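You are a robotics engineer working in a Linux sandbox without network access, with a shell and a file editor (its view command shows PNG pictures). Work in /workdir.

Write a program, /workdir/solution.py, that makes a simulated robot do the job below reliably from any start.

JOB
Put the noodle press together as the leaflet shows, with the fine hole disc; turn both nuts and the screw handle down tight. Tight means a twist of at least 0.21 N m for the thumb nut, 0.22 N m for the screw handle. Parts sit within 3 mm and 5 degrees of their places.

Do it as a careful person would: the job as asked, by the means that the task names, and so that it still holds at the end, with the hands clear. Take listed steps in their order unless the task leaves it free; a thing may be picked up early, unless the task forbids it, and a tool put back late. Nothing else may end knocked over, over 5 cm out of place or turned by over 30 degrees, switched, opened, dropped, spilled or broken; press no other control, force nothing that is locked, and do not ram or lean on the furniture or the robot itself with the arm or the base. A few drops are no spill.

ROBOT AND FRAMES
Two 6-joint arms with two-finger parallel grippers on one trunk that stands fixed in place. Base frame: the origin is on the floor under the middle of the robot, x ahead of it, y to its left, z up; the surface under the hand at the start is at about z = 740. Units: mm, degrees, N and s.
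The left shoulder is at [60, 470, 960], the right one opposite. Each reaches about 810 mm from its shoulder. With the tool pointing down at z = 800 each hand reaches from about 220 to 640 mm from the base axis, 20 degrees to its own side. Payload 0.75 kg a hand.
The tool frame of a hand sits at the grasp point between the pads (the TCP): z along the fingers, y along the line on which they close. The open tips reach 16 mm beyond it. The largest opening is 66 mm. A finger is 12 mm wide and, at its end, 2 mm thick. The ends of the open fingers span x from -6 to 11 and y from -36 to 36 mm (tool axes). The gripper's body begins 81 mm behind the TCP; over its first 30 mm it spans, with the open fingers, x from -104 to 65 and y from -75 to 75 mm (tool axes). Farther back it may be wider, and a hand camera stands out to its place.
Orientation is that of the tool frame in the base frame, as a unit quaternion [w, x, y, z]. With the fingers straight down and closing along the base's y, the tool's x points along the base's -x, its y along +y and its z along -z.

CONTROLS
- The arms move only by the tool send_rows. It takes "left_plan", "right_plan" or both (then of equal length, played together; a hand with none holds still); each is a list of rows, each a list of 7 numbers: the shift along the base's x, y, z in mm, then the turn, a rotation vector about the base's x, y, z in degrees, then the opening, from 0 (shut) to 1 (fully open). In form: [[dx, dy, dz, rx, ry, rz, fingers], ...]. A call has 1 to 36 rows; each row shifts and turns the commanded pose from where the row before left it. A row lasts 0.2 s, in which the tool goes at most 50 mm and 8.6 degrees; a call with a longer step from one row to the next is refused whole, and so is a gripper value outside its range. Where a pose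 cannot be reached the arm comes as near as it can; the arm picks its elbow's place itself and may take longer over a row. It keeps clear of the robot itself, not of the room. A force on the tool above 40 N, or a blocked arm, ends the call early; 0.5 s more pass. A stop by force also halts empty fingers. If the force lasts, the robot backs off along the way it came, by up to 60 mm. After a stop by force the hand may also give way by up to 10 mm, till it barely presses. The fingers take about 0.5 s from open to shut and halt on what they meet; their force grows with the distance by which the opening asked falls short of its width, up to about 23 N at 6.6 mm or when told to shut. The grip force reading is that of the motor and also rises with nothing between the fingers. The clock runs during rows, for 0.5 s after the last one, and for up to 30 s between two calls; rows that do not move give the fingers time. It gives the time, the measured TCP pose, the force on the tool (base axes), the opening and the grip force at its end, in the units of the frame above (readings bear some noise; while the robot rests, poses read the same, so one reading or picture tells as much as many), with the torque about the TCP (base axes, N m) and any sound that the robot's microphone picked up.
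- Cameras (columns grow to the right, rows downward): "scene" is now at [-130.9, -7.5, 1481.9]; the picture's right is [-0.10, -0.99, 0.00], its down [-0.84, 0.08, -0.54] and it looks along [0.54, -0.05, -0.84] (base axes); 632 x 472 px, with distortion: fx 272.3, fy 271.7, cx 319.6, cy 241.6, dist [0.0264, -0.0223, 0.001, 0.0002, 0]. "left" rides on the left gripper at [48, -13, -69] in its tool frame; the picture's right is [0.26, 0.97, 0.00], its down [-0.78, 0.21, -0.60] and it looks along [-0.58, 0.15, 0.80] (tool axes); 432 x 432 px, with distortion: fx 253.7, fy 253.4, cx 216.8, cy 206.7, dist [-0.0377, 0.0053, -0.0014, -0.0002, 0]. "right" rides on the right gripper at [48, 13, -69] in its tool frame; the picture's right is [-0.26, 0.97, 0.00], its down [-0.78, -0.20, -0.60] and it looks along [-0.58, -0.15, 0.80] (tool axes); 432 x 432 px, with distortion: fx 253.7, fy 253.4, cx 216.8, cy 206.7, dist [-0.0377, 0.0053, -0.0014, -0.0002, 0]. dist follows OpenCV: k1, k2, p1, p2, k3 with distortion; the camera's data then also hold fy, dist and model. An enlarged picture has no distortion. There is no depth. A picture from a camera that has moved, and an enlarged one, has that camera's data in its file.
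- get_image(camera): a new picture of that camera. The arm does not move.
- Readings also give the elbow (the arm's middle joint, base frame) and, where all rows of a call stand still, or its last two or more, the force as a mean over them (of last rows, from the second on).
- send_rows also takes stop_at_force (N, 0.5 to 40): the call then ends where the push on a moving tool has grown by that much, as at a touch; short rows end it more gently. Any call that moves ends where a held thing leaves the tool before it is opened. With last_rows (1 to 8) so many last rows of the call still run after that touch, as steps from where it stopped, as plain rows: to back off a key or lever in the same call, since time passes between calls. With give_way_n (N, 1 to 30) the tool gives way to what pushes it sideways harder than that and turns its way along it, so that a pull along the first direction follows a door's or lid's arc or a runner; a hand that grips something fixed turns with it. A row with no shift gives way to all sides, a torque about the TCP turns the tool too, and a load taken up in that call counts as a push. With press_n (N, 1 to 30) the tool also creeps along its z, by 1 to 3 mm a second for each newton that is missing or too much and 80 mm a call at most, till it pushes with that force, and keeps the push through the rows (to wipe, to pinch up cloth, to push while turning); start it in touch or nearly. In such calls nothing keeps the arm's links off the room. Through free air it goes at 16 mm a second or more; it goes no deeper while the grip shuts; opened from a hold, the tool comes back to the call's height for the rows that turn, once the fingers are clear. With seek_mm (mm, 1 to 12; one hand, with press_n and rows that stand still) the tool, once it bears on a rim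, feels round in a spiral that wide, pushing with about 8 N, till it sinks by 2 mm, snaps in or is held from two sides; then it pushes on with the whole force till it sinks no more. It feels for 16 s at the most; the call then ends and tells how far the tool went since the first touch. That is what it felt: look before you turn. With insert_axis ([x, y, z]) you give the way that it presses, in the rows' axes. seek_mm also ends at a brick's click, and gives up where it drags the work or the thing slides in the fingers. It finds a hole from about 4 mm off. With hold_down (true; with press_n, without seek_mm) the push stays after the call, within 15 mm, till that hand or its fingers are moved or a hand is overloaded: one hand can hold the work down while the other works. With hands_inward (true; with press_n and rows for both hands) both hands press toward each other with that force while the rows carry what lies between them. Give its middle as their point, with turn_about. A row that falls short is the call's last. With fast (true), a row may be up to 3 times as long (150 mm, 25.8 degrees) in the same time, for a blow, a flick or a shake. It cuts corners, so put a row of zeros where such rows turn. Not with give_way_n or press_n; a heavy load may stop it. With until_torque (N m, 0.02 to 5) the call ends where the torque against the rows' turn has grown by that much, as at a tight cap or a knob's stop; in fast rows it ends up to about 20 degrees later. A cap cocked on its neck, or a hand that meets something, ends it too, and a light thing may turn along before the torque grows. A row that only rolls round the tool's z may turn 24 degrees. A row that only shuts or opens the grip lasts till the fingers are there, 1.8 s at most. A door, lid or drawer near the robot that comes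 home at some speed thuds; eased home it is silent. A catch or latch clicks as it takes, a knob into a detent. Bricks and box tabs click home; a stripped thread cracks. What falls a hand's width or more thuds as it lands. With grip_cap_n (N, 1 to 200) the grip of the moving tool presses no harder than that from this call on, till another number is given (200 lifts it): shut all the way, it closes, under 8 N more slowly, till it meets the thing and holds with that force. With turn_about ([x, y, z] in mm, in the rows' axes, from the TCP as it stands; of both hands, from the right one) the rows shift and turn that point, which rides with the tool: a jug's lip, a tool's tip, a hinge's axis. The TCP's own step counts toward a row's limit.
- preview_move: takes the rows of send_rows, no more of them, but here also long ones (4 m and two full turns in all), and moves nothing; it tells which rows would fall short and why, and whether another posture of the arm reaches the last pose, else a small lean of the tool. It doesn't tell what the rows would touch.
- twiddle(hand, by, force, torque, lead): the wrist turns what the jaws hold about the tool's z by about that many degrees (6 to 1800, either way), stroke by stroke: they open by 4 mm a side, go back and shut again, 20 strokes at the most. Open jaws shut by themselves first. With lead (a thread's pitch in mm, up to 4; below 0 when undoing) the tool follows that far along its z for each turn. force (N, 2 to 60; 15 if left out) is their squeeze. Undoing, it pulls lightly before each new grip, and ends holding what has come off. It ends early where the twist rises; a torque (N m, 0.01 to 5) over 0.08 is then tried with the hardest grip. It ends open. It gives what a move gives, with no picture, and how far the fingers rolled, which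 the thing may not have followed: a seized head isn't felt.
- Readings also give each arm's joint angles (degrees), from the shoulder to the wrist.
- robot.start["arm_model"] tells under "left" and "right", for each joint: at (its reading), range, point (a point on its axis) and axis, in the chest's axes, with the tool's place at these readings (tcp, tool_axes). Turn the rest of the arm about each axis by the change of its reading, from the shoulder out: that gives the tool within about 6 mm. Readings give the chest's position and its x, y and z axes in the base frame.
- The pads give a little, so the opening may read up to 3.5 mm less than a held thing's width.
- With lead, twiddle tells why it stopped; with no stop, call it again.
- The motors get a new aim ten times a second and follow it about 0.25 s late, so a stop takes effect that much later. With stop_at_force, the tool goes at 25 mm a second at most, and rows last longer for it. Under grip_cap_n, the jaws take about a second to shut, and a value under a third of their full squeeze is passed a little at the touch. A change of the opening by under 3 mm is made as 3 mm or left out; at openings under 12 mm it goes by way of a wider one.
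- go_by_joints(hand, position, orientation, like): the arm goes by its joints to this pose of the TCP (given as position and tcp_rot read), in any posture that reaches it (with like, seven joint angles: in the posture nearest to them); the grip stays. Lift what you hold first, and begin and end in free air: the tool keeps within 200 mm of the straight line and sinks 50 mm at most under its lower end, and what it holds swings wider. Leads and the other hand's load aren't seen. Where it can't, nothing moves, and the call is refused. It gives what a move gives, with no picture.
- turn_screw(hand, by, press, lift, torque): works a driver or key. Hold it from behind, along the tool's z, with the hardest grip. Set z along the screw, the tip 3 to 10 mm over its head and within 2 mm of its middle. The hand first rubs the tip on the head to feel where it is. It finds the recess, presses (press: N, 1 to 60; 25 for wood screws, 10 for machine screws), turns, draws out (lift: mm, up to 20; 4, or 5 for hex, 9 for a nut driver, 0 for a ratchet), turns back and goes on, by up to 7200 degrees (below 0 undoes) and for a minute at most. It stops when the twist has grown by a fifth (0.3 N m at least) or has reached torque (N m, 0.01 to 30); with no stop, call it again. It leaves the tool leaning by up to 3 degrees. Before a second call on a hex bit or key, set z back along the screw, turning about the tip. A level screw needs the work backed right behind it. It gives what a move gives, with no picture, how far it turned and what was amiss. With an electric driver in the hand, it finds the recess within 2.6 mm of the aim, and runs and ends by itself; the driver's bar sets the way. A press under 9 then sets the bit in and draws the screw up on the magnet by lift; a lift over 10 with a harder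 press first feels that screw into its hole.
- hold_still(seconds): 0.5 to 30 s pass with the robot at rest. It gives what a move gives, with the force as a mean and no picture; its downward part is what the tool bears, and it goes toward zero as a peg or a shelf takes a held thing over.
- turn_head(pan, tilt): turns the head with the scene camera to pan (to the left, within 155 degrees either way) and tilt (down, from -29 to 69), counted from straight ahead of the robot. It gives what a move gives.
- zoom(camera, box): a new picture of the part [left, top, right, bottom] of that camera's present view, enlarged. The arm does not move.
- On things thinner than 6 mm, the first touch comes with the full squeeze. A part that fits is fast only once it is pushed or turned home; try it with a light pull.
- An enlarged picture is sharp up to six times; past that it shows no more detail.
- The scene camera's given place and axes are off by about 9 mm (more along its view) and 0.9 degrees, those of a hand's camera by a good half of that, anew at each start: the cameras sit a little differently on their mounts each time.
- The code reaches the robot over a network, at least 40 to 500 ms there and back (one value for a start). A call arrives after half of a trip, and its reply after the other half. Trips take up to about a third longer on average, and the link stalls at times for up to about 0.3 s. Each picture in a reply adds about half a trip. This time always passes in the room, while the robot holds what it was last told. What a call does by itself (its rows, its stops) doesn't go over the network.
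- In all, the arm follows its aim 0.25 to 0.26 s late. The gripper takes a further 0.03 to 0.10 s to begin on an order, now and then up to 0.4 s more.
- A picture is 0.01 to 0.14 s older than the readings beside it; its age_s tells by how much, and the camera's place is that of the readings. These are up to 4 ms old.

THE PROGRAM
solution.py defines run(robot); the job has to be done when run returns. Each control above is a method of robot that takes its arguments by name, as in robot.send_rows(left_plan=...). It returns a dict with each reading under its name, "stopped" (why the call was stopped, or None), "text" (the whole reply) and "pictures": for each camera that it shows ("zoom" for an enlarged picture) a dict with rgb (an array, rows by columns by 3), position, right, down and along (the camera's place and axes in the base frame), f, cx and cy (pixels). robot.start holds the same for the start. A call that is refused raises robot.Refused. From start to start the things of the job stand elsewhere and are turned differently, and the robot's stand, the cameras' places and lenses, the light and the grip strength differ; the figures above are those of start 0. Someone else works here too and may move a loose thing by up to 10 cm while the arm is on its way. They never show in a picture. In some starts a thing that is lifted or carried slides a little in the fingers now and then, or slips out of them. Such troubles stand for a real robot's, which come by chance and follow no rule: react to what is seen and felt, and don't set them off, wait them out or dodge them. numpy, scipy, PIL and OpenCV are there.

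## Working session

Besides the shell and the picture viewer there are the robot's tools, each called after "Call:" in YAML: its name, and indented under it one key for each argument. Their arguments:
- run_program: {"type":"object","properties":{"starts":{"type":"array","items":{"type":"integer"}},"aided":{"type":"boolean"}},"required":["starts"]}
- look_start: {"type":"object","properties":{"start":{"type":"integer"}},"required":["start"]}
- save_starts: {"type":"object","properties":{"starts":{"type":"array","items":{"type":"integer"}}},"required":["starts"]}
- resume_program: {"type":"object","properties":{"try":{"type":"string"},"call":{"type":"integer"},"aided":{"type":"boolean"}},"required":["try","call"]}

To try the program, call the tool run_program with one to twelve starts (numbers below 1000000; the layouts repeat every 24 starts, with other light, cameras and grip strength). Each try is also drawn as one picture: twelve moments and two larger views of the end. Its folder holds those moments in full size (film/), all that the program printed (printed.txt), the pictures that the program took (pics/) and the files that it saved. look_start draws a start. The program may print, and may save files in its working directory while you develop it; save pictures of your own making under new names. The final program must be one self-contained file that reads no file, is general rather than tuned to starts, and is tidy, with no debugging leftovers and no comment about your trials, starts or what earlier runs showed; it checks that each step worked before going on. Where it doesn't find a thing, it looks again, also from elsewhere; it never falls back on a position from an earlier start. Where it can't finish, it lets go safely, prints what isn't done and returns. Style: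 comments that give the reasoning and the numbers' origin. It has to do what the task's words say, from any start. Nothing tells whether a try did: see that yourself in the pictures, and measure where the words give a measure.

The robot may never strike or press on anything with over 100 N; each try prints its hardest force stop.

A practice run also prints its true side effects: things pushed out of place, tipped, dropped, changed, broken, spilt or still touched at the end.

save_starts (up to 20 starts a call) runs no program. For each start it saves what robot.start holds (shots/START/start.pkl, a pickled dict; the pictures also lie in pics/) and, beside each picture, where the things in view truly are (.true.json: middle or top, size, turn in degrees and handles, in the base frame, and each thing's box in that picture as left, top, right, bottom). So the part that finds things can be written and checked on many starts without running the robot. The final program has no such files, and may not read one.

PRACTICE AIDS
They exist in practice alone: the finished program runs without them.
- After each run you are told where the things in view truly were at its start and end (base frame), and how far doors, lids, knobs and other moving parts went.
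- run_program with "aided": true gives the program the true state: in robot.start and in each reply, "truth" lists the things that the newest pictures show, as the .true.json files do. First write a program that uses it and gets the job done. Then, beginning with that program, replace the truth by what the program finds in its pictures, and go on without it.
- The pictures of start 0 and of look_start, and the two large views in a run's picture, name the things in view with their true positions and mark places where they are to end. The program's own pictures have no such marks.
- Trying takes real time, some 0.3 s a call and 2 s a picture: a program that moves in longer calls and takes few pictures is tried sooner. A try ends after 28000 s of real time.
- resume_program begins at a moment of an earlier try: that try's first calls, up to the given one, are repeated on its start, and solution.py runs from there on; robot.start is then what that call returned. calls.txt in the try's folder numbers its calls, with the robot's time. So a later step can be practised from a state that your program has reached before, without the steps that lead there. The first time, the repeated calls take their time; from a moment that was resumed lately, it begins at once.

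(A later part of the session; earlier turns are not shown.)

Call:
run_program:
  starts: [0,1,2,3,5,6,7,9,11]
  aided: true

```text
start 0: the program ran to its end; ended at 1205 s after 854 calls; force stops 0; side effects: none; picture: runs/034_start0/film.png
truly, at the start (base frame, mm): press frame middle [466.0, -44.0, 850.0], turned -123.0 degrees; catch dish middle [427.0, 390.0, 748.0], turned -143.0 degrees; fine hole disc middle [300.0, 240.0, 753.0], turned -90.0 degrees; press barrel middle [298.0, 62.0, 770.0], turned 52.0 degrees; press piston middle [324.0, -210.0, 777.0], turned 111.0 degrees; cross bar middle [456.0, -425.0, 751.0], turned -172.0 degrees; thumb nut middle [421.0, -228.0, 748.0], turned 3.0 degrees; thumb nut middle [317.0, -88.0, 748.0], turned -164.0 degrees; screw handle middle [289.0, -315.0, 752.0], turned 161.0 degrees; star disc middle [300.0, 140.0, 753.0], turned -90.0 degrees
truly, at the end (base frame, mm): press frame middle [318.0, -81.0, 850.0], turned -163.0 degrees; catch dish middle [320.0, -80.0, 762.0], turned -3.0 degrees; fine hole disc middle [318.0, -82.0, 816.0], turned 27.0 degrees; press barrel middle [318.0, -81.0, 848.0], turned 148.0 degrees; press piston middle [318.0, -82.0, 855.0], turned 150.0 degrees; cross bar middle [318.0, -82.0, 941.0], turned -163.0 degrees; thumb nut middle [390.0, -59.0, 952.0], turned 14.0 degrees; thumb nut middle [246.0, -103.0, 952.0], turned 144.0 degrees; screw handle middle [318.0, -82.0, 945.0], turned 145.0 degrees
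lay first nut; haul right 190; !126 the piston is not where it was; lay barrel; dish@1.0; [dish]; [disc]; [barrel]; [piston]; [bar]; 0.29; [first nut]; 0.27; 0.32; [second nut]; !649 the right hand cannot reach that far; 0.33; [screw]; dish@3.1; dish@1.8; [dish]
[854 t=1205] END cpu 223 rss 254 pending []

start 1: the program ran to its end; ended at 1784 s after 1111 calls; force stops 0; side effects: none; picture: runs/034_start1/film.png
truly, at the start (base frame, mm): press frame middle [390.0, 58.0, 850.0], turned 7.0 degrees; catch dish middle [620.0, 393.0, 748.0], turned -11.0 degrees; fine hole disc middle [354.0, 294.0, 753.0], turned -82.0 degrees; press barrel middle [558.0, 169.0, 770.0], turned -99.0 degrees; press piston middle [359.0, -69.0, 777.0], turned 86.0 degrees; cross bar middle [398.0, -306.0, 751.0], turned 117.0 degrees; thumb nut middle [553.0, -223.0, 748.0], turned -153.0 degrees; thumb nut middle [489.0, -177.0, 748.0], turned 157.0 degrees; screw handle middle [536.0, -85.0, 752.0], turned -69.0 degrees; star disc middle [350.0, 190.0, 753.0], turned -90.0 degrees
truly, at the end (base frame, mm): press frame middle [325.0, -92.0, 850.0], turned 78.0 degrees; catch dish middle [326.0, -93.0, 762.0], turned -33.0 degrees; fine hole disc middle [326.0, -92.0, 816.0], turned 127.0 degrees; press barrel middle [325.0, -93.0, 848.0], turned -123.0 degrees; press piston middle [325.0, -94.0, 855.0], turned 68.0 degrees; cross bar middle [409.0, -596.0, 751.0], turned -25.0 degrees; thumb nut middle [553.0, -223.0, 748.0], turned -153.0 degrees; thumb nut middle [489.0, -177.0, 748.0], turned 157.0 degrees; screw handle middle [536.0, -85.0, 752.0], turned -69.0 degrees
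lay piston; haul right 230; !116 a thing slipped out of the fingers; haul right 60; lay dish; dish@2.8; dish@1.0; [dish]; [disc]; [barrel]; [piston]; !526 the frame is not where it was; !547 the frame is not where it was; SETDOWN bar; sweep; !615 the bar is not to be found; sweep; !670 the bar is not to be found; sweep; !725 the bar is not to be found; sweep; !780 the bar is not to be found; sweep; !835 the bar is not to be found; sweep; !890 the bar is not to be found; sweep; !945 the bar is not to be found; sweep; !1000 the bar is not to be found; sweep; !1055 the bar is not to be found; sweep; !1110 the bar is not to be found; !1110 the bar is not to be found
[1111 t=1784] END cpu 459 rss 307 pending ['bar', 'first nut', 'second nut', 'screw']

start 2: the program ran to its end; ended at 567 s after 299 calls; force stops 8, the hardest at 40 N; side effects: none; picture: runs/034_start2/film.png
truly, at the start (base frame, mm): press frame middle [492.0, 72.0, 850.0], turned -56.0 degrees; catch dish middle [597.0, 384.0, 748.0], turned 99.0 degrees; fine hole disc middle [403.0, 335.0, 753.0], turned -95.0 degrees; press barrel middle [661.0, 207.0, 770.0], turned -179.0 degrees; press piston middle [445.0, -98.0, 777.0], turned 94.0 degrees; cross bar middle [619.0, -207.0, 751.0], turned -112.0 degrees; thumb nut middle [521.0, -314.0, 748.0], turned -154.0 degrees; thumb nut middle [649.0, 52.0, 748.0], turned -13.0 degrees; screw handle middle [335.0, -87.0, 752.0], turned 21.0 degrees; star disc middle [400.0, 240.0, 753.0], turned -90.0 degrees
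truly, at the end (base frame, mm): press frame middle [506.0, -32.0, 850.0], turned -40.0 degrees; catch dish middle [597.0, 384.0, 748.0], turned 99.0 degrees; fine hole disc middle [403.0, 335.0, 753.0], turned -95.0 degrees; press barrel middle [661.0, 207.0, 770.0], turned -179.0 degrees; press piston middle [446.0, -385.0, 777.0], turned 96.0 degrees; cross bar middle [408.0, -488.0, 751.0], turned -59.0 degrees; thumb nut middle [491.0, -322.0, 748.0], turned -167.0 degrees; thumb nut middle [649.0, 52.0, 748.0], turned -13.0 degrees; screw handle middle [523.0, -490.0, 752.0], turned -100.0 degrees; star disc middle [400.0, 240.0, 753.0], turned -90.0 degrees
lay piston; lay screw; haul right 390; !117 a thing slipped out of the fingers; lay bar; !152 the right hand met something; lay bar; !153 the right hand met something; SETDOWN bar; !154 the right hand cannot reach that far; !155 the right hand met something; !156 the right hand met something; lay bar; !157 the right hand met something; SETDOWN bar; !158 the right hand met something; !159 the right hand met something; !160 the right hand met something; lay bar; backout; haul right 370; !197 the frame does not follow; haul right 360; !228 the frame does not follow; haul right 350; !261 the frame does not follow; haul right 320; !295 the frame does not follow; !298 the frame does not follow
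[299 t=567] END cpu 538 rss 302 pending ['dish', 'disc', 'barrel', 'piston', 'bar', 'first nut', 'second nut', 'screw']

start 3: the program ran to its end; ended at 2189 s after 1218 calls; force stops 0; side effects: none; picture: runs/034_start3/film.png
truly, at the start (base frame, mm): press frame middle [455.0, 49.0, 850.0], turned 86.0 degrees; catch dish middle [471.0, 416.0, 748.0], turned 177.0 degrees; fine hole disc middle [349.0, 285.0, 753.0], turned -104.0 degrees; press barrel middle [457.0, 273.0, 770.0], turned -92.0 degrees; press piston middle [628.0, -211.0, 777.0], turned -84.0 degrees; cross bar middle [446.0, -194.0, 751.0], turned -78.0 degrees; thumb nut middle [323.0, -136.0, 748.0], turned 81.0 degrees; thumb nut middle [327.0, -39.0, 748.0], turned -52.0 degrees; screw handle middle [339.0, -240.0, 752.0], turned 17.0 degrees; star disc middle [350.0, 190.0, 753.0], turned -90.0 degrees; noodle press leaflet middle [672.0, 79.0, 873.0], turned -82.0 degrees
truly, at the end (base frame, mm): press frame middle [450.0, 198.0, 850.0], turned 90.0 degrees; catch dish middle [451.0, 197.0, 762.0], turned -22.0 degrees; fine hole disc middle [450.0, 198.0, 816.0], turned -113.0 degrees; press barrel middle [451.0, 198.0, 848.0], turned -126.0 degrees; press piston middle [450.0, 198.0, 855.0], turned -15.0 degrees; cross bar middle [449.0, 199.0, 941.0], turned -90.0 degrees; thumb nut middle [451.0, 273.0, 952.0], turned -96.0 degrees; thumb nut middle [450.0, 123.0, 952.0], turned -58.0 degrees; screw handle middle [449.0, 199.0, 945.0], turned -158.0 degrees
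lay barrel; haul left 160; dish@1.8; dish@1.8; dish@3.7; dish@2.9; dish@1.0; [dish]; [disc]; [barrel]; lay piston; [piston]; lay bar; [bar]; 0.39; [first nut]; lay second nut; 0.39; [second nut]; lay screw; 0.32; [screw]; dish@1.3; [dish]
[1218 t=2189] END cpu 208 rss 321 pending []

start 5: the program ran to its end; ended at 5071 s after 3034 calls; force stops 7, the hardest at 40 N; side effects: none; picture: runs/034_start5/film.png
truly, at the start (base frame, mm): press frame middle [504.0, 248.0, 850.0], turned 4.0 degrees; catch dish middle [501.0, 454.0, 748.0], turned -2.0 degrees; fine hole disc middle [352.0, 489.0, 753.0], turned -84.0 degrees; press barrel middle [357.0, 291.0, 770.0], turned -90.0 degrees; press piston middle [466.0, 119.0, 777.0], turned 162.0 degrees; cross bar middle [567.0, -83.0, 751.0], turned -53.0 degrees; thumb nut middle [309.0, 210.0, 748.0], turned 83.0 degrees; thumb nut middle [357.0, -85.0, 748.0], turned 50.0 degrees; screw handle middle [339.0, -240.0, 752.0], turned -30.0 degrees; star disc middle [350.0, 390.0, 753.0], turned -90.0 degrees
truly, at the end (base frame, mm): press frame middle [530.0, 297.0, 850.0], turned 36.0 degrees; catch dish middle [528.0, 281.0, 762.0], turned 4.0 degrees; fine hole disc middle [530.0, 297.0, 816.0], turned -108.0 degrees; press barrel middle [529.0, 297.0, 848.0], turned 35.0 degrees; press piston middle [529.0, 296.0, 855.0], turned 139.0 degrees; cross bar middle [529.0, 297.0, 933.0], turned 36.0 degrees; thumb nut middle [591.0, 341.0, 952.0], turned 95.0 degrees; thumb nut middle [469.0, 253.0, 952.0], turned -159.0 degrees; screw handle middle [528.0, 297.0, 942.0], turned -176.0 degrees; star disc middle [350.0, 390.0, 753.0], turned -90.0 degrees
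haul left 100; dish@1.2; [dish]; [disc]; [barrel]; [piston]; !341 the left hand met something; !342 the left hand met something; lay bar; !343 the left hand met something; SETDOWN bar; !344 the left hand met something; !345 the left hand met something; !397 a thing slipped out of the fingers; sweep; [bar]; lay first nut; 0.28; [first nut]; 0.22; 0.18; 0.17; 0.11; [second nut]; lay screw; !1136 the screw does not go down its thread; !1365 the screw does not go down its thread; !1621 the screw does not go down its thread; !1866 the screw does not go down its thread; !2111 the screw does not go down its thread; !2232 the left hand met something; !2254 the left hand met something; !2275 the left hand met something; !2508 the screw does not go down its thread; !2540 a thing slipped out of the fingers; !2791 the screw does not go down its thread; !3032 the screw does not go down its thread; !3032 the screw does not go down its thread
[3034 t=5070] END cpu 240 rss 289 pending ['screw']

start 6: the program ran to its end; ended at 2377 s after 1550 calls; force stops 0; side effects: none; picture: runs/034_start6/film.png
truly, at the start (base frame, mm): press frame middle [498.0, -227.0, 850.0], turned 177.0 degrees; catch dish middle [488.0, 131.0, 748.0], turned -154.0 degrees; fine hole disc middle [353.0, 89.0, 753.0], turned -94.0 degrees; press barrel middle [339.0, 157.0, 770.0], turned -1.0 degrees; press piston middle [439.0, -90.0, 777.0], turned 174.0 degrees; cross bar middle [483.0, -483.0, 751.0], turned -129.0 degrees; thumb nut middle [356.0, -186.0, 748.0], turned 46.0 degrees; thumb nut middle [643.0, -285.0, 748.0], turned 173.0 degrees; screw handle middle [328.0, -431.0, 752.0], turned -120.0 degrees; star disc middle [350.0, -10.0, 753.0], turned -90.0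 degrees
truly, at the end (base frame, mm): press frame middle [458.0, -276.0, 850.0], turned -153.0 degrees; catch dish middle [460.0, -276.0, 762.0], turned -18.0 degrees; fine hole disc middle [458.0, -276.0, 816.0], turned -55.0 degrees; press barrel middle [457.0, -277.0, 848.0], turned 48.0 degrees; press piston middle [457.0, -277.0, 855.0], turned 162.0 degrees; cross bar middle [458.0, -276.0, 941.0], turned -153.0 degrees; thumb nut middle [392.0, -310.0, 952.0], turned -40.0 degrees; thumb nut middle [525.0, -242.0, 952.0], turned 144.0 degrees; screw handle middle [458.0, -276.0, 945.0], turned -65.0 degrees
haul right 100; !113 the dish is not where it was; dish@1.7; dish@0.9; [dish]; disc@0.4; [disc]; [barrel]; [piston]; [bar]; 0.07; 0.34; [first nut]; lay second nut; !672 the second nut does not go in; 0.27; 0.32; [second nut]; 0.34; [screw]; !1022 the dish is not where it was put; backout; !1080 the dish is not where it was put; backout; !1102 there is no free way for the right hand; backout; !1161 the dish is not where it was put; backout; !1212 the dish is not where it was put; backout; !1260 the dish is not where it was put; backout; !1325 the dish is not where it was put; backout; !1386 the dish is not where it was put; backout; !1437 the dish is not where it was put; backout; !1486 the dish is not where it was put; backout; !1548 the dish is not where it was put; !1548 the dish is not where it was put
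[1550 t=2376] END cpu 214 rss 334 pending ['dish']

start 7: the program ran to its end; ended at 1257 s after 869 calls; force stops 0; side effects: none; picture: runs/034_start7/film.png
truly, at the start (base frame, mm): press frame middle [366.0, -89.0, 850.0], turned -173.0 degrees; catch dish middle [463.0, 290.0, 748.0], turned 50.0 degrees; fine hole disc middle [300.0, 240.0, 753.0], turned -90.0 degrees; press barrel middle [402.0, 42.0, 770.0], turned 158.0 degrees; press piston middle [296.0, -452.0, 777.0], turned 172.0 degrees; cross bar middle [437.0, -454.0, 751.0], turned -44.0 degrees; thumb nut middle [566.0, -155.0, 748.0], turned 167.0 degrees; thumb nut middle [368.0, -301.0, 748.0], turned -25.0 degrees; screw handle middle [511.0, -291.0, 752.0], turned 34.0 degrees; star disc middle [300.0, 140.0, 753.0], turned -90.0 degrees; noodle press leaflet middle [723.0, -64.0, 873.0], turned -92.0 degrees
truly, at the end (base frame, mm): press frame middle [366.0, -89.0, 850.0], turned -173.0 degrees; catch dish middle [367.0, -89.0, 762.0], turned -87.0 degrees; fine hole disc middle [366.0, -89.0, 816.0], turned 56.0 degrees; press barrel middle [367.0, -90.0, 848.0], turned 76.0 degrees; press piston middle [366.0, -90.0, 855.0], turned -145.0 degrees; cross bar middle [366.0, -89.0, 941.0], turned 7.0 degrees; thumb nut middle [291.0, -98.0, 952.0], turned 160.0 degrees; thumb nut middle [440.0, -81.0, 952.0], turned -33.0 degrees; screw handle middle [366.0, -89.0, 945.0], turned -127.0 degrees
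lay dish; !120 the dish is not where it was; lay dish; dish@0.8; [dish]; [disc]; [barrel]; [piston]; [bar]; 0.39; [first nut]; 0.13; 0.35; [second nut]; 0.31; [screw]; dish@1.1; [dish]
[869 t=1257] END cpu 139 rss 305 pending []

start 9: the program ran to its end; ended at 1350 s after 958 calls; force stops 0; side effects: none; picture: runs/034_start9/film.png
truly, at the start (base frame, mm): press frame middle [514.0, 57.0, 850.0], turned -57.0 degrees; catch dish middle [483.0, 297.0, 748.0], turned 82.0 degrees; fine hole disc middle [350.0, 290.0, 753.0], turned -90.0 degrees; press barrel middle [607.0, 240.0, 770.0], turned -119.0 degrees; press piston middle [319.0, -102.0, 777.0], turned -174.0 degrees; cross bar middle [534.0, -236.0, 751.0], turned -99.0 degrees; thumb nut middle [421.0, -231.0, 748.0], turned 79.0 degrees; thumb nut middle [623.0, -307.0, 748.0], turned 156.0 degrees; screw handle middle [426.0, -121.0, 752.0], turned -174.0 degrees; star disc middle [350.0, 190.0, 753.0], turned -90.0 degrees
truly, at the end (base frame, mm): press frame middle [473.0, 246.0, 850.0], turned -78.0 degrees; catch dish middle [475.0, 247.0, 762.0], turned 169.0 degrees; fine hole disc middle [474.0, 245.0, 816.0], turned -92.0 degrees; press barrel middle [474.0, 246.0, 848.0], turned -142.0 degrees; press piston middle [474.0, 245.0, 855.0], turned -151.0 degrees; cross bar middle [473.0, 247.0, 941.0], turned -78.0 degrees; thumb nut middle [458.0, 319.0, 952.0], turned 125.0 degrees; thumb nut middle [488.0, 172.0, 952.0], turned -155.0 degrees; screw handle middle [473.0, 247.0, 945.0], turned 70.0 degrees
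!60 the dish is not where it was; lay dish; haul left 210; !127 the frame does not follow; dish@1.4; [dish]; [disc]; [barrel]; [piston]; lay bar; [bar]; lay first nut; 0.30; [first nut]; lay second nut; 0.37; [second nut]; 0.37; [screw]; dish@1.0; [dish]
[958 t=1350] END cpu 231 rss 278 pending []

start 11: the program ran to its end; ended at 1716 s after 1179 calls; force stops 0; side effects: none; picture: runs/034_start11/film.png
truly, at the start (base frame, mm): press frame middle [465.0, 244.0, 850.0], turned -151.0 degrees; catch dish middle [545.0, 419.0, 748.0], turned 81.0 degrees; fine hole disc middle [300.0, 440.0, 753.0], turned -90.0 degrees; press barrel middle [377.0, 68.0, 770.0], turned 92.0 degrees; press piston middle [346.0, -277.0, 777.0], turned -156.0 degrees; cross bar middle [474.0, -224.0, 751.0], turned 124.0 degrees; thumb nut middle [503.0, -14.0, 748.0], turned 78.0 degrees; thumb nut middle [470.0, 89.0, 748.0], turned -151.0 degrees; screw handle middle [398.0, -42.0, 752.0], turned -59.0 degrees; star disc middle [300.0, 340.0, 753.0], turned -90.0 degrees
truly, at the end (base frame, mm): press frame middle [464.0, 245.0, 850.0], turned -150.0 degrees; catch dish middle [465.0, 243.0, 762.0], turned 71.0 degrees; fine hole disc middle [464.0, 246.0, 816.0], turned -98.0 degrees; press barrel middle [463.0, 244.0, 848.0], turned 8.0 degrees; cross bar middle [464.0, 244.0, 941.0], turned 30.0 degrees; thumb nut middle [399.0, 208.0, 952.0], turned 76.0 degrees; thumb nut middle [529.0, 282.0, 952.0], turned -139.0 degrees; screw handle middle [464.0, 244.0, 945.0], turned 49.0 degrees; star disc middle [300.0, 340.0, 753.0], turned -90.0 degrees
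dish@4.4; dish@1.4; [dish]; !170 a thing slipped out of the fingers; [disc]; !274 the barrel is not as it should be in the fingers; [barrel]; lay piston; [piston]; lay bar; [bar]; lay first nut; 0.47; [first nut]; 0.36; [second nut]; lay screw; !972 the fingers missed the screw; 0.33; [screw]; dish@1.2; [dish]
[1179 t=1716] END cpu 123 rss 287 pending []
```

```bash
cd /workdir && wc -l src/* && ls runs | tail -20
```

```text
   113 src/10_geom.py
   145 src/20_shape.py
   227 src/30_parts.py
   223 src/40_fit.py
    46 src/50_kin.py
   168 src/55_belief.py
    44 src/60_room.py
   244 src/70_arm.py
    92 src/75_find.py
   247 src/80_rig.py
   373 src/85_plan.py
   270 src/87_handle.py
   119 src/88_thread.py
   328 src/90_job.py
  2639 total
033_start1
033_start10
033_start11
033_start2
033_start3
033_start4
033_start5
033_start6
033_start7
033_start8
033_start9
034_start0
034_start1
034_start11
034_start2
034_start3
034_start5
034_start6
034_start7
034_start9
```

```bash
cd /workdir && cat src/90_job.py src/88_thread.py
```

```text
# ---------------------------------------------------------------- the job

class Job:
    def __init__(self, robot):
        self.rig = Rig(robot)
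        new = functools.partial(Thing, self.rig.belief)
        self.leaflet, self.frame, self.block = new(LEAFLET), new(FRAME), new(BLOCK)
        self.dish, self.barrel, self.piston, self.bar, self.screw = map(new, (DISH, BARREL, PISTON, BAR, SCREW))
        self.discs = [new(DISC, raised=STAND_TOP), new(DISC, raised=STAND_TOP)]
        self.nuts = [new(NUT, "first nut"), new(NUT, "second nut")]
        # Large things are searched for first: a small one may fit a part of a large one.
        self.loose = [self.frame, self.bar, self.dish, self.screw, self.barrel, self.block, self.piston,
                      *self.discs, *self.nuts]
        self.done = []

    def pending(self):
        """The parts still to go on, in the leaflet's order, each with its seat and how closely it is lined up
        (a third of its play)."""
        frame = self.frame
        steps = [(self.dish, Seat(frame, pose((0, 0, BASE_TOP)), lift=50, drop=0.5, sideways=92), 0.8),
                 (self.discs[0], Seat(frame, pose((0, 0, LEDGE)), 15, 60, drop=17), 0.8),
                 (self.barrel, Seat(frame, pose((0, 0, LEDGE + 3)), 12, 50), 1.0),
                 (self.piston, Seat(self.barrel, pose(), 60, 25), 0.6),
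                 (self.bar, Seat(frame, pose((0, 0, BAR_SEAT)), 30, 20), 0.7),
                 # The nuts and the screw slide on freely; only their last 7 and 10 mm are turned.
                 (self.nuts[0], Seat(frame, pose((-STUD, 0, NUT_SEAT)), 16, 12, drop=7, plumb=True), 0.6),
                 (self.nuts[1], Seat(frame, pose((STUD, 0, NUT_SEAT)), 16, 12, drop=7, plumb=True), 0.6),
                 (self.screw, Seat(frame, pose((0, 0, BOSS_TOP - 57)), 57, 10, drop=10, plumb=True), 0.8)]
        return [step for step in steps if step[0] not in self.done]

    # ---- looking

    def overview(self):
        return self.rig.head.panorama(np.r_[grid(*ZONE.T, (TABLE, TABLE + 100)), [[850, 0, TABLE + 290]]])

    def wake(self):
        """Finds the things, and how the arms and cameras truly stand to them."""
        rig = self.rig
        for arm in rig.arms:
            arm.follow(arm.eased([arm.goal, PARK]))
        view = self.overview()
        rig.discover(view, [self.leaflet], np.array([[560, -350], [900, 350]]))
        rig.discover(view, self.loose)
        rig.near = near_edge(view)
        self.discs.sort(key=lambda disc: -hole_count(view, disc) if disc in rig.things else -FEW_HOLES)
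        for arm in rig.arms:
            with contextlib.suppress(Trouble):  # every later picture adds to the calibration, too
                self.calibrate(arm)
        for disc in [disc for disc in self.discs if disc in rig.things]:
            stand = Thing(rig.belief, STAND)
            stand.put(None, STAND.lying(*disc.place[:2, 3]), flat(2))
            rig.things.append(stand)

    def calibrate(self, arm):
        """Ties the hand's camera to its fingers, and both to the table, by pictures from several poses."""
        rig = self.rig
        rig.park(rig.other(arm))
        rig.travel(arm, np.array([-35 * np.sign(arm.link.shoulder[1]), -10, 100, 0, 90, 0]))
        for opening in (10, 33, WIDEST):
            arm.grip(opening)
            rig.observe(View(arm.camera.enlarge((40, 90), (382, 432)), arm.camera), arm)
        for rolls in ((-30, 0, 30), (-120, -90, 90, 120)) if self.frame in rig.things else ():
            q = rig.vantage(arm, apply(self.frame.place, [(0, 0, 80)]), 330, rolls, but=self.frame)
            if q is not None:
                rig.travel(arm, q)
                view = arm.camera.shoot()
                for thing in sorted(rig.things, key=lambda thing: thing is not self.frame):
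                    if arm.camera.sees(thing.outline)[1].mean() > 0.7:
                        rig.observe(view, thing)

    def survey(self):
        """Checks where everything stands, since someone may have moved it, and searches for what is missing."""
        def in_doubt(thing):
            if thing not in rig.things:
                return True
            thing.loosen(flat(0.7, 0.5))
            whole = len(Trace(view, thing.shape, thing.place, whole=True))
            return not rig.observe(view, thing) and rig.shown(view, thing) > 0.6 * whole

        rig = self.rig
        for arm in rig.arms:
            rig.park(arm)
        view = self.overview()
        self.frame.refuted = []  # nothing else can be mistaken for it
        rig.discover(view, [thing for thing in self.loose if thing.parent is None and in_doubt(thing)])
        if self.frame not in rig.things:
            self.sweep(self.frame, 420)
        rig.ghosts = []

    def look_from_afar(self, points, distance):
        """A picture of these points from the nearer free hand that gets a sight of them; None if neither does."""
        rig = self.rig
        for arm in sorted(rig.arms, key=lambda arm: norm(points[0] - arm.link.shoulder)):
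            q = None if arm.load else rig.vantage(arm, points, distance)
            if q is not None:
                rig.park(rig.other(arm))
                rig.travel(arm, q)
                arm.grip(WIDEST)
                return arm.camera.shoot()
        return None

    def sweep(self, thing, distance=300):
        """Searches the table with the hands' cameras, beginning where the thing was last."""
        spots = [thing.middle * (1, 1, 0) + TABLE * UP, *grid((330, 480, 630), range(-450, 451, 180), [TABLE])]
        for spot in sorted(spots, key=lambda spot: norm(spot - thing.middle)):
            view = self.look_from_afar(spot + ring_of(40, 15), distance)
            if view:
                self.rig.discover(view, [thing])
            if thing in self.rig.things:
                return
        raise Trouble(f"the {thing.name} is not to be found")

    def seek(self, thing, seat):
        """Finds a part that the scene camera does not show on the table: it may have dropped into its seat."""
        rig, last = self.rig, thing.place
        if norm(gap(last, seat.place)[:2]) < 60:
            place = shifted(seat.turned(thing.kind, yaw_of(last) - yaw_of(seat.place)).place, seat.drop * seat.plumb * UP)
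            view = self.look_from_afar(apply(place, thing.kind.balls[:, :3]), 230)
            if view and rig.observe(view, self.frame):
                thing.put(seat.parent, place, [3, 3, 4, 4, 4, 10])
                if rig.observe(view, thing, least=0.55):
                    rig.things.append(thing)
                    return
                thing.put(None, last, np.zeros(6))
        self.sweep(thing)

    # ---- building

    def movable(self, but=None):
        return [thing for thing, _, _ in self.pending()
                if thing in self.rig.things and thing.parent is None and thing.kind is not DISC and thing is not but]

    def shift(self, move):
        pick(self.rig, move.arm, move.thing, move.grip)
        lay_down(self.rig, move.arm, move.seat)

    def able(self):
        return [arm for arm in self.rig.arms if workable(arm, self.frame.place)]

    def next_move(self, thing, seat):
        """The move that brings the thing to its seat or nearer to that; None if there is none."""
        arms = self.able() if seat.plumb else self.rig.arms
        return Planner(self.rig, thing).route(seat, arms) or make_room(self.rig, thing, seat, arms, self.movable(but=thing))

    def rehearse(self, haul=None):
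        """Plans the rest of the job, after a haul if one is given, without moving. Gives the number of parts that
        would be left over and the cost of the moves up to there."""
        def suppose(move):
            move.thing.parent, move.thing.local = move.seat.parent, move.seat.local
            # Each time that a part is laid down is a risk, most of all for the thin disc.
            costs.append(move.cost + (0 if move.seat.parent else 8 if move.thing.kind is DISC else 2))

        rig, steps, costs = self.rig, self.pending(), [haul.cost if haul else 0]
        saved = [(thing, thing.parent, thing.local) for thing in rig.things]
        try:
            for thing in haul.in_way if haul else ():
                move = out_of_way(rig, self.frame, haul, thing)
                if not move:
                    return len(steps), np.inf
                suppose(move)
            self.frame.local = haul.path[-1] if haul else self.frame.local
            for k, (thing, seat, _) in enumerate(steps):
                for _ in range(4 * (thing in rig.things)):
                    move = thing.parent is None and self.next_move(thing, seat)
                    if not move:
                        break
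                    suppose(move)
                if thing in rig.things and thing.parent is None or seat.plumb and not self.able():
                    return len(steps) - k, sum(costs)
            return 0, sum(costs)
        finally:
            for thing, parent, local in saved:
                thing.parent, thing.local = parent, local

    def haul(self):
        """Pulls the frame elsewhere, after clearing its way, if the job cannot be finished where it stands and gets
        farther there. Tells whether it did."""
        rig, best = self.rig, ((self.rehearse()[0], -np.inf), None)
        for arm in rig.arms if best[0][0] else ():
            whole = 0
            for haul in itertools.islice(choice_of_hauls(rig, arm, self.frame, self.movable()), 12):
                outcome = self.rehearse(haul)
                best, whole = min(best, (outcome, haul), key=rating), whole + (outcome[0] == 0)
                if whole == 2:
                    break
        haul = best[1]
        if haul:
            for thing in haul.in_way:
                move = out_of_way(rig, self.frame, haul, thing)
                if not move:
                    raise Trouble(f"the {thing.name} is in the frame's way")
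                self.shift(move)
            self.doubt_dish()
            drag(rig, self.frame, haul)
        return bool(haul)

    def doubt_dish(self):
        """The dish stands loose on the base, so it is measured again whenever that may have shaken it."""
        self.done = [thing for thing in self.done if thing is not self.dish]

    def carry(self, move, within):
        """Takes a part to its seat."""
        rig, thing, arm = self.rig, move.thing, move.arm
        pick(rig, arm, thing, move.grip)
        if thing is self.screw:
            fold(rig, arm, self.frame)
        if not as_planned(arm, move.grip.hold):
            move = Planner(rig, thing).direct(move.seat, [arm])
        if not move:
            raise Trouble(f"the {thing.name} does not get to its place as it lies in the fingers")
        bring(rig, arm, move.seat)
        insert(rig, arm, move.seat, within)

    def fetch(self, thing, seat, within):
        """Makes one move toward getting the thing into its seat; gives the arm that has put it there, if one has."""
        held = thing.parent in self.rig.arms
        # The frame is best pulled near while it is bare.
        if not held and not (self.done and self.able()) and self.haul():
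            return None
        move = self.next_move(thing, seat)
        if move and move.seat.parent:
            self.carry(move, within)
            return move.arm
        if held and not (move and move.thing is thing):
            self.put_aside(thing.parent)
        elif move:
            self.shift(move)
        elif not self.haul():
            raise Trouble(f"neither hand gets the {thing.name} to its place")
        return None

    def advance(self, thing, seat, within):
        """Gets on with one step; tells whether the thing is now in its seat, and tight if it screws."""
        def entered():
            """Whether the thing is in its seat, or lacks only being turned down or centred."""
            aside, _, tilt = misfit(thing, seat)
            nearly = seat.plumb and aside < 4 or seat.sideways and aside < 20 and tilt < 4
            return seated(thing, seat) or thing.parent is seat.parent and nearly

        rig = self.rig
        for arm in rig.arms:
            if arm.load not in (None, thing):
                self.put_aside(arm)
        if thing not in rig.things:
            self.seek(thing, seat)
        if not entered():
            arm = self.fetch(thing, seat, within)
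            if arm is None:
                return False
            if not entered():
                raise Trouble(f"the {thing.name} does not sit right")
        elif seat.plumb and not self.able():
            if not self.haul():
                raise Trouble("the frame cannot be brought within reach")
            return False
        else:
            arm = min(self.able() or rig.arms, key=lambda arm: norm(self.frame.middle - arm.link.shoulder))
        if seat.plumb:
            screw_home(rig, arm, thing, seat)
        elif seat.sideways:
            # Half of what is allowed, or three quarters once other parts are in the way of the hand.
            centre(rig, arm, thing, seat, within, 2.2 if self.done else 1.5)
        return seated(thing, seat)

    def build(self):
        """Works on the first step that is not done, till all are or one has gone wrong a dozen times."""
        mishaps = collections.Counter()
        for _ in range(70):
            if not self.pending():
                return
            thing, seat, within = self.pending()[0]
            try:
                self.recover(afresh=mishaps[thing] % 3 == 2)
                self.survey()
                if self.advance(thing, seat, within):
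                    self.done.append(thing)
                    if thing is self.screw:
                        self.doubt_dish()
            except (Trouble, np.linalg.LinAlgError) as trouble:
                mishaps[thing] += 1
                if mishaps[thing] == 12:
                    raise Trouble(trouble) from trouble
                print(f"Trying again, as {trouble}.")
                for arm in self.rig.arms:
                    arm.shunned = np.r_[arm.shunned, [arm.q]]
                if isinstance(trouble, WrongDisc):
                    self.discs.reverse()

    # ---- when something goes wrong

    def put_aside(self, arm):
        """Lays what a hand holds on a free spot, so that it can be taken afresh."""
        move = Planner(self.rig, arm.load).aside([arm], lambda place: 0)
        if move:
            with contextlib.suppress(Trouble):
                lay_down(self.rig, arm, move.seat)
        if arm.load:
            set_down(self.rig, arm)

    def recover(self, afresh):
        """After a mishap: opens the hands that hold nothing, and if asked, puts down what the others hold."""
        for arm in self.rig.arms:
            if arm.load and not holds(arm, arm.held.width):
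                self.rig.forget(arm.load)
            if arm.load and afresh:
                self.put_aside(arm)
            elif not arm.load and arm.order == 0:
                arm.grip(min(arm.opening + 12, WIDEST))

    def leave(self):
        """Leaves the hands empty and clear."""
        for act in (lambda: self.recover(afresh=True), *(functools.partial(self.rig.park, arm) for arm in self.rig.arms)):
            try:
                act()
            except Trouble as trouble:
                print(f"While clearing the hands: {trouble}.")


def run(robot):
    job = Job(robot)
    try:
        job.wake()
        job.build()
    except Trouble as trouble:
        print(f"Giving up, as {trouble}.")
    job.leave()
    undone = [thing.name for thing, _, _ in job.pending()]
    print("Not done: " + ", ".join(undone) if undone else "The press is put together, and the nuts and the screw are tight.")
# ---------------------------------------------------------------- screwing home

# grip is how the fingers take it from above, lift how far they rise to go back round it, and tight the twist asked for.
Thread = collections.namedtuple("Thread", "pitch grip lift tight")
THREADS = {NUT: Thread(1.25, GRIPS[NUT][0]._replace(opening=42), 0, 0.21),
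           SCREW: Thread(1.75, Grip(aimed(HANDLE, 6, x=0), 18, 38, 0, True), 24, 0.22)}
ROLL = 158.0  # how far the wrist is turned either way


def fold(rig, arm, frame):
    """Swings the held screw in line with the fingers."""
    screw = arm.load
    for _ in range(3):
        if in_line(screw.local):
            return
        strain, way = folding(arm, frame, screw.local, rig.obstacles(arm))
        if np.isinf(strain):
            break
        rig.travel(arm, arm.reach(way[0]))
        look_at_load(rig, arm)
        rig.confirm(arm.camera, frame)
        way = folding(arm, frame, screw.local, rig.obstacles(arm))[1]
        arm.glide(way[1], 8)
        try:
            arm.follow([arm.reach(tool, arm.goal) for tool in way[2:-2]], learn=0)
        finally:
            arm.glide(way[-2], 5)
        handle = apply(screw.place, HANDLE)
        screw.put(arm, turned_about(screw.place, handle, swing(screw.place[:3, 2], UP)), [1.5, 0.5, 1, 1, 4, 1],
                  pose(handle, arm.place[:3, :3]))
        arm.glide(way[-1], 10)
        look_at_load(rig, arm)
    if not in_line(screw.local):
        raise Trouble("the screw does not swing upright in the fingers")


def over_thread(arm, thing):
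    """The tool's pose for a stroke: upright over the thing, with the wrist wound back as far as it can be."""
    tool = thing.place @ THREADS[thing.kind].grip.hold
    tool = turned_about(tool, tool[:3, 3], swing(tool[:3, 2], -UP))
    q = arm.link.inverse(tool)
    if q is None:
        raise Trouble(f"the {arm.hand} hand does not reach the {thing.name}")
    # The handle can be taken again after each half turn, a nut at any turn.
    room = q[5] - arm.errors[5] + ROLL
    return tool @ spun(-room + (room % 180 if thing.kind is SCREW else 0))


def look_at_thread(rig, arm, thing, seat):
    thing.loosen([0.4, 0.4, 1, 0.5, 0.5, 5])
    return thing in rig.look(arm.camera, seat.parent, thing, points=np.r_[thing.outline, [seat.place[:3, 3]]])


def take_again(rig, arm, thing, seat):
    """Winds the open hand back and shuts it on the thing."""
    thread = THREADS[thing.kind]
    if norm(gap(arm.place, over_thread(arm, thing))[:2]) > 12:
        rig.travel(arm, arm.reach(shifted(over_thread(arm, thing), 45 * UP)))
        rig.confirm(arm.camera, seat.parent)
    else:
        if thread.lift:
            arm.glide(shifted(arm.place, thread.lift * UP), 10)
        arm.roll(arm.reach(over_thread(arm, thing))[5], fast=True)
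    arm.grip(thread.grip.opening)
    seen = look_at_thread(rig, arm, thing, seat)
    # The joints sag and creep, so the hand is set right for each stroke.
    tool = over_thread(arm, thing)
    if gap(tool, arm.place)[2] > 12:
        if norm(gap(arm.place, tool)[:2]) > 2:
            arm.settle(shifted(tool, 22 * UP), within=1.0)
        arm.glide(tool, 6)
    if norm(gap(arm.place, tool) * (1, 1, 0.4, 0.5, 0.5, 0.1)) > (3 if thread.lift else 1.5):
        arm.settle(tool, within=1.0)
    arm.rest()
    arm.grip(0)
    if not holds(arm, thread.grip.width):
        if not seen:
            rig.forget(thing)
        raise Trouble(f"the fingers missed the {thing.name} on its thread")


def tighten(arm, idle):
    """Turns on by small steps, and gives the greatest twist beyond the idle one. At about 0.35 N m the pads slip
    and begin to creep off sideways, so it ends at 0.31, or as soon as the twist falls."""
    most = 0.0
    for _ in range(16):
        arm.follow([arm.goal + (0, 0, 0, 0, 0, turn) for turn in (1.5, 3)], learn=0)
        most = max(most, arm.twist - idle)
        if most > 0.31 or arm.twist - idle < most - 0.1:
            break
    arm.relax()
    return most


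def screw_home(rig, arm, thing, seat):
    """Turns a thing that stands on its thread down, stroke by stroke, till it is tight."""
    thread, idle, twists = THREADS[thing.kind], [0.06], []
    rig.park(rig.other(arm))
    # A nut takes about 7 strokes, the screw 12. The twist is read to some 0.03 N m, hence the margin.
    for _ in range(24):
        take_again(rig, arm, thing, seat)
        # A stop takes a quarter of a second, so the last turns are made slowly.
        start = arm.q[5]
        near = misfit(thing, seat)[1] < thread.pitch * (ROLL - start) / 360 + 1.8
        if arm.roll(ROLL, learn=0, fast=not near, until_torque=0.1 if near else 0.2):
            twists.append(tighten(arm, np.median(idle)))
        else:
            idle.append(arm.twist)
        turn = arm.q[5] - start
        thing.local = shifted(thing.local @ spun(-turn), -thread.pitch * turn / 360 * UP)
        arm.grip(thread.grip.opening)
        if max(twists, default=0) > thread.tight + 0.07 or len(twists) == 4:
            break
    arm.glide(shifted(arm.place, 30 * UP), 8)
    look_at_thread(rig, arm, thing, seat)
    if not seated(thing, seat):
        raise Trouble(f"the {thing.name} does not go down its thread")
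    if max(twists, default=0) < thread.tight:
        raise Trouble(f"the {thing.name} is not tight")
```

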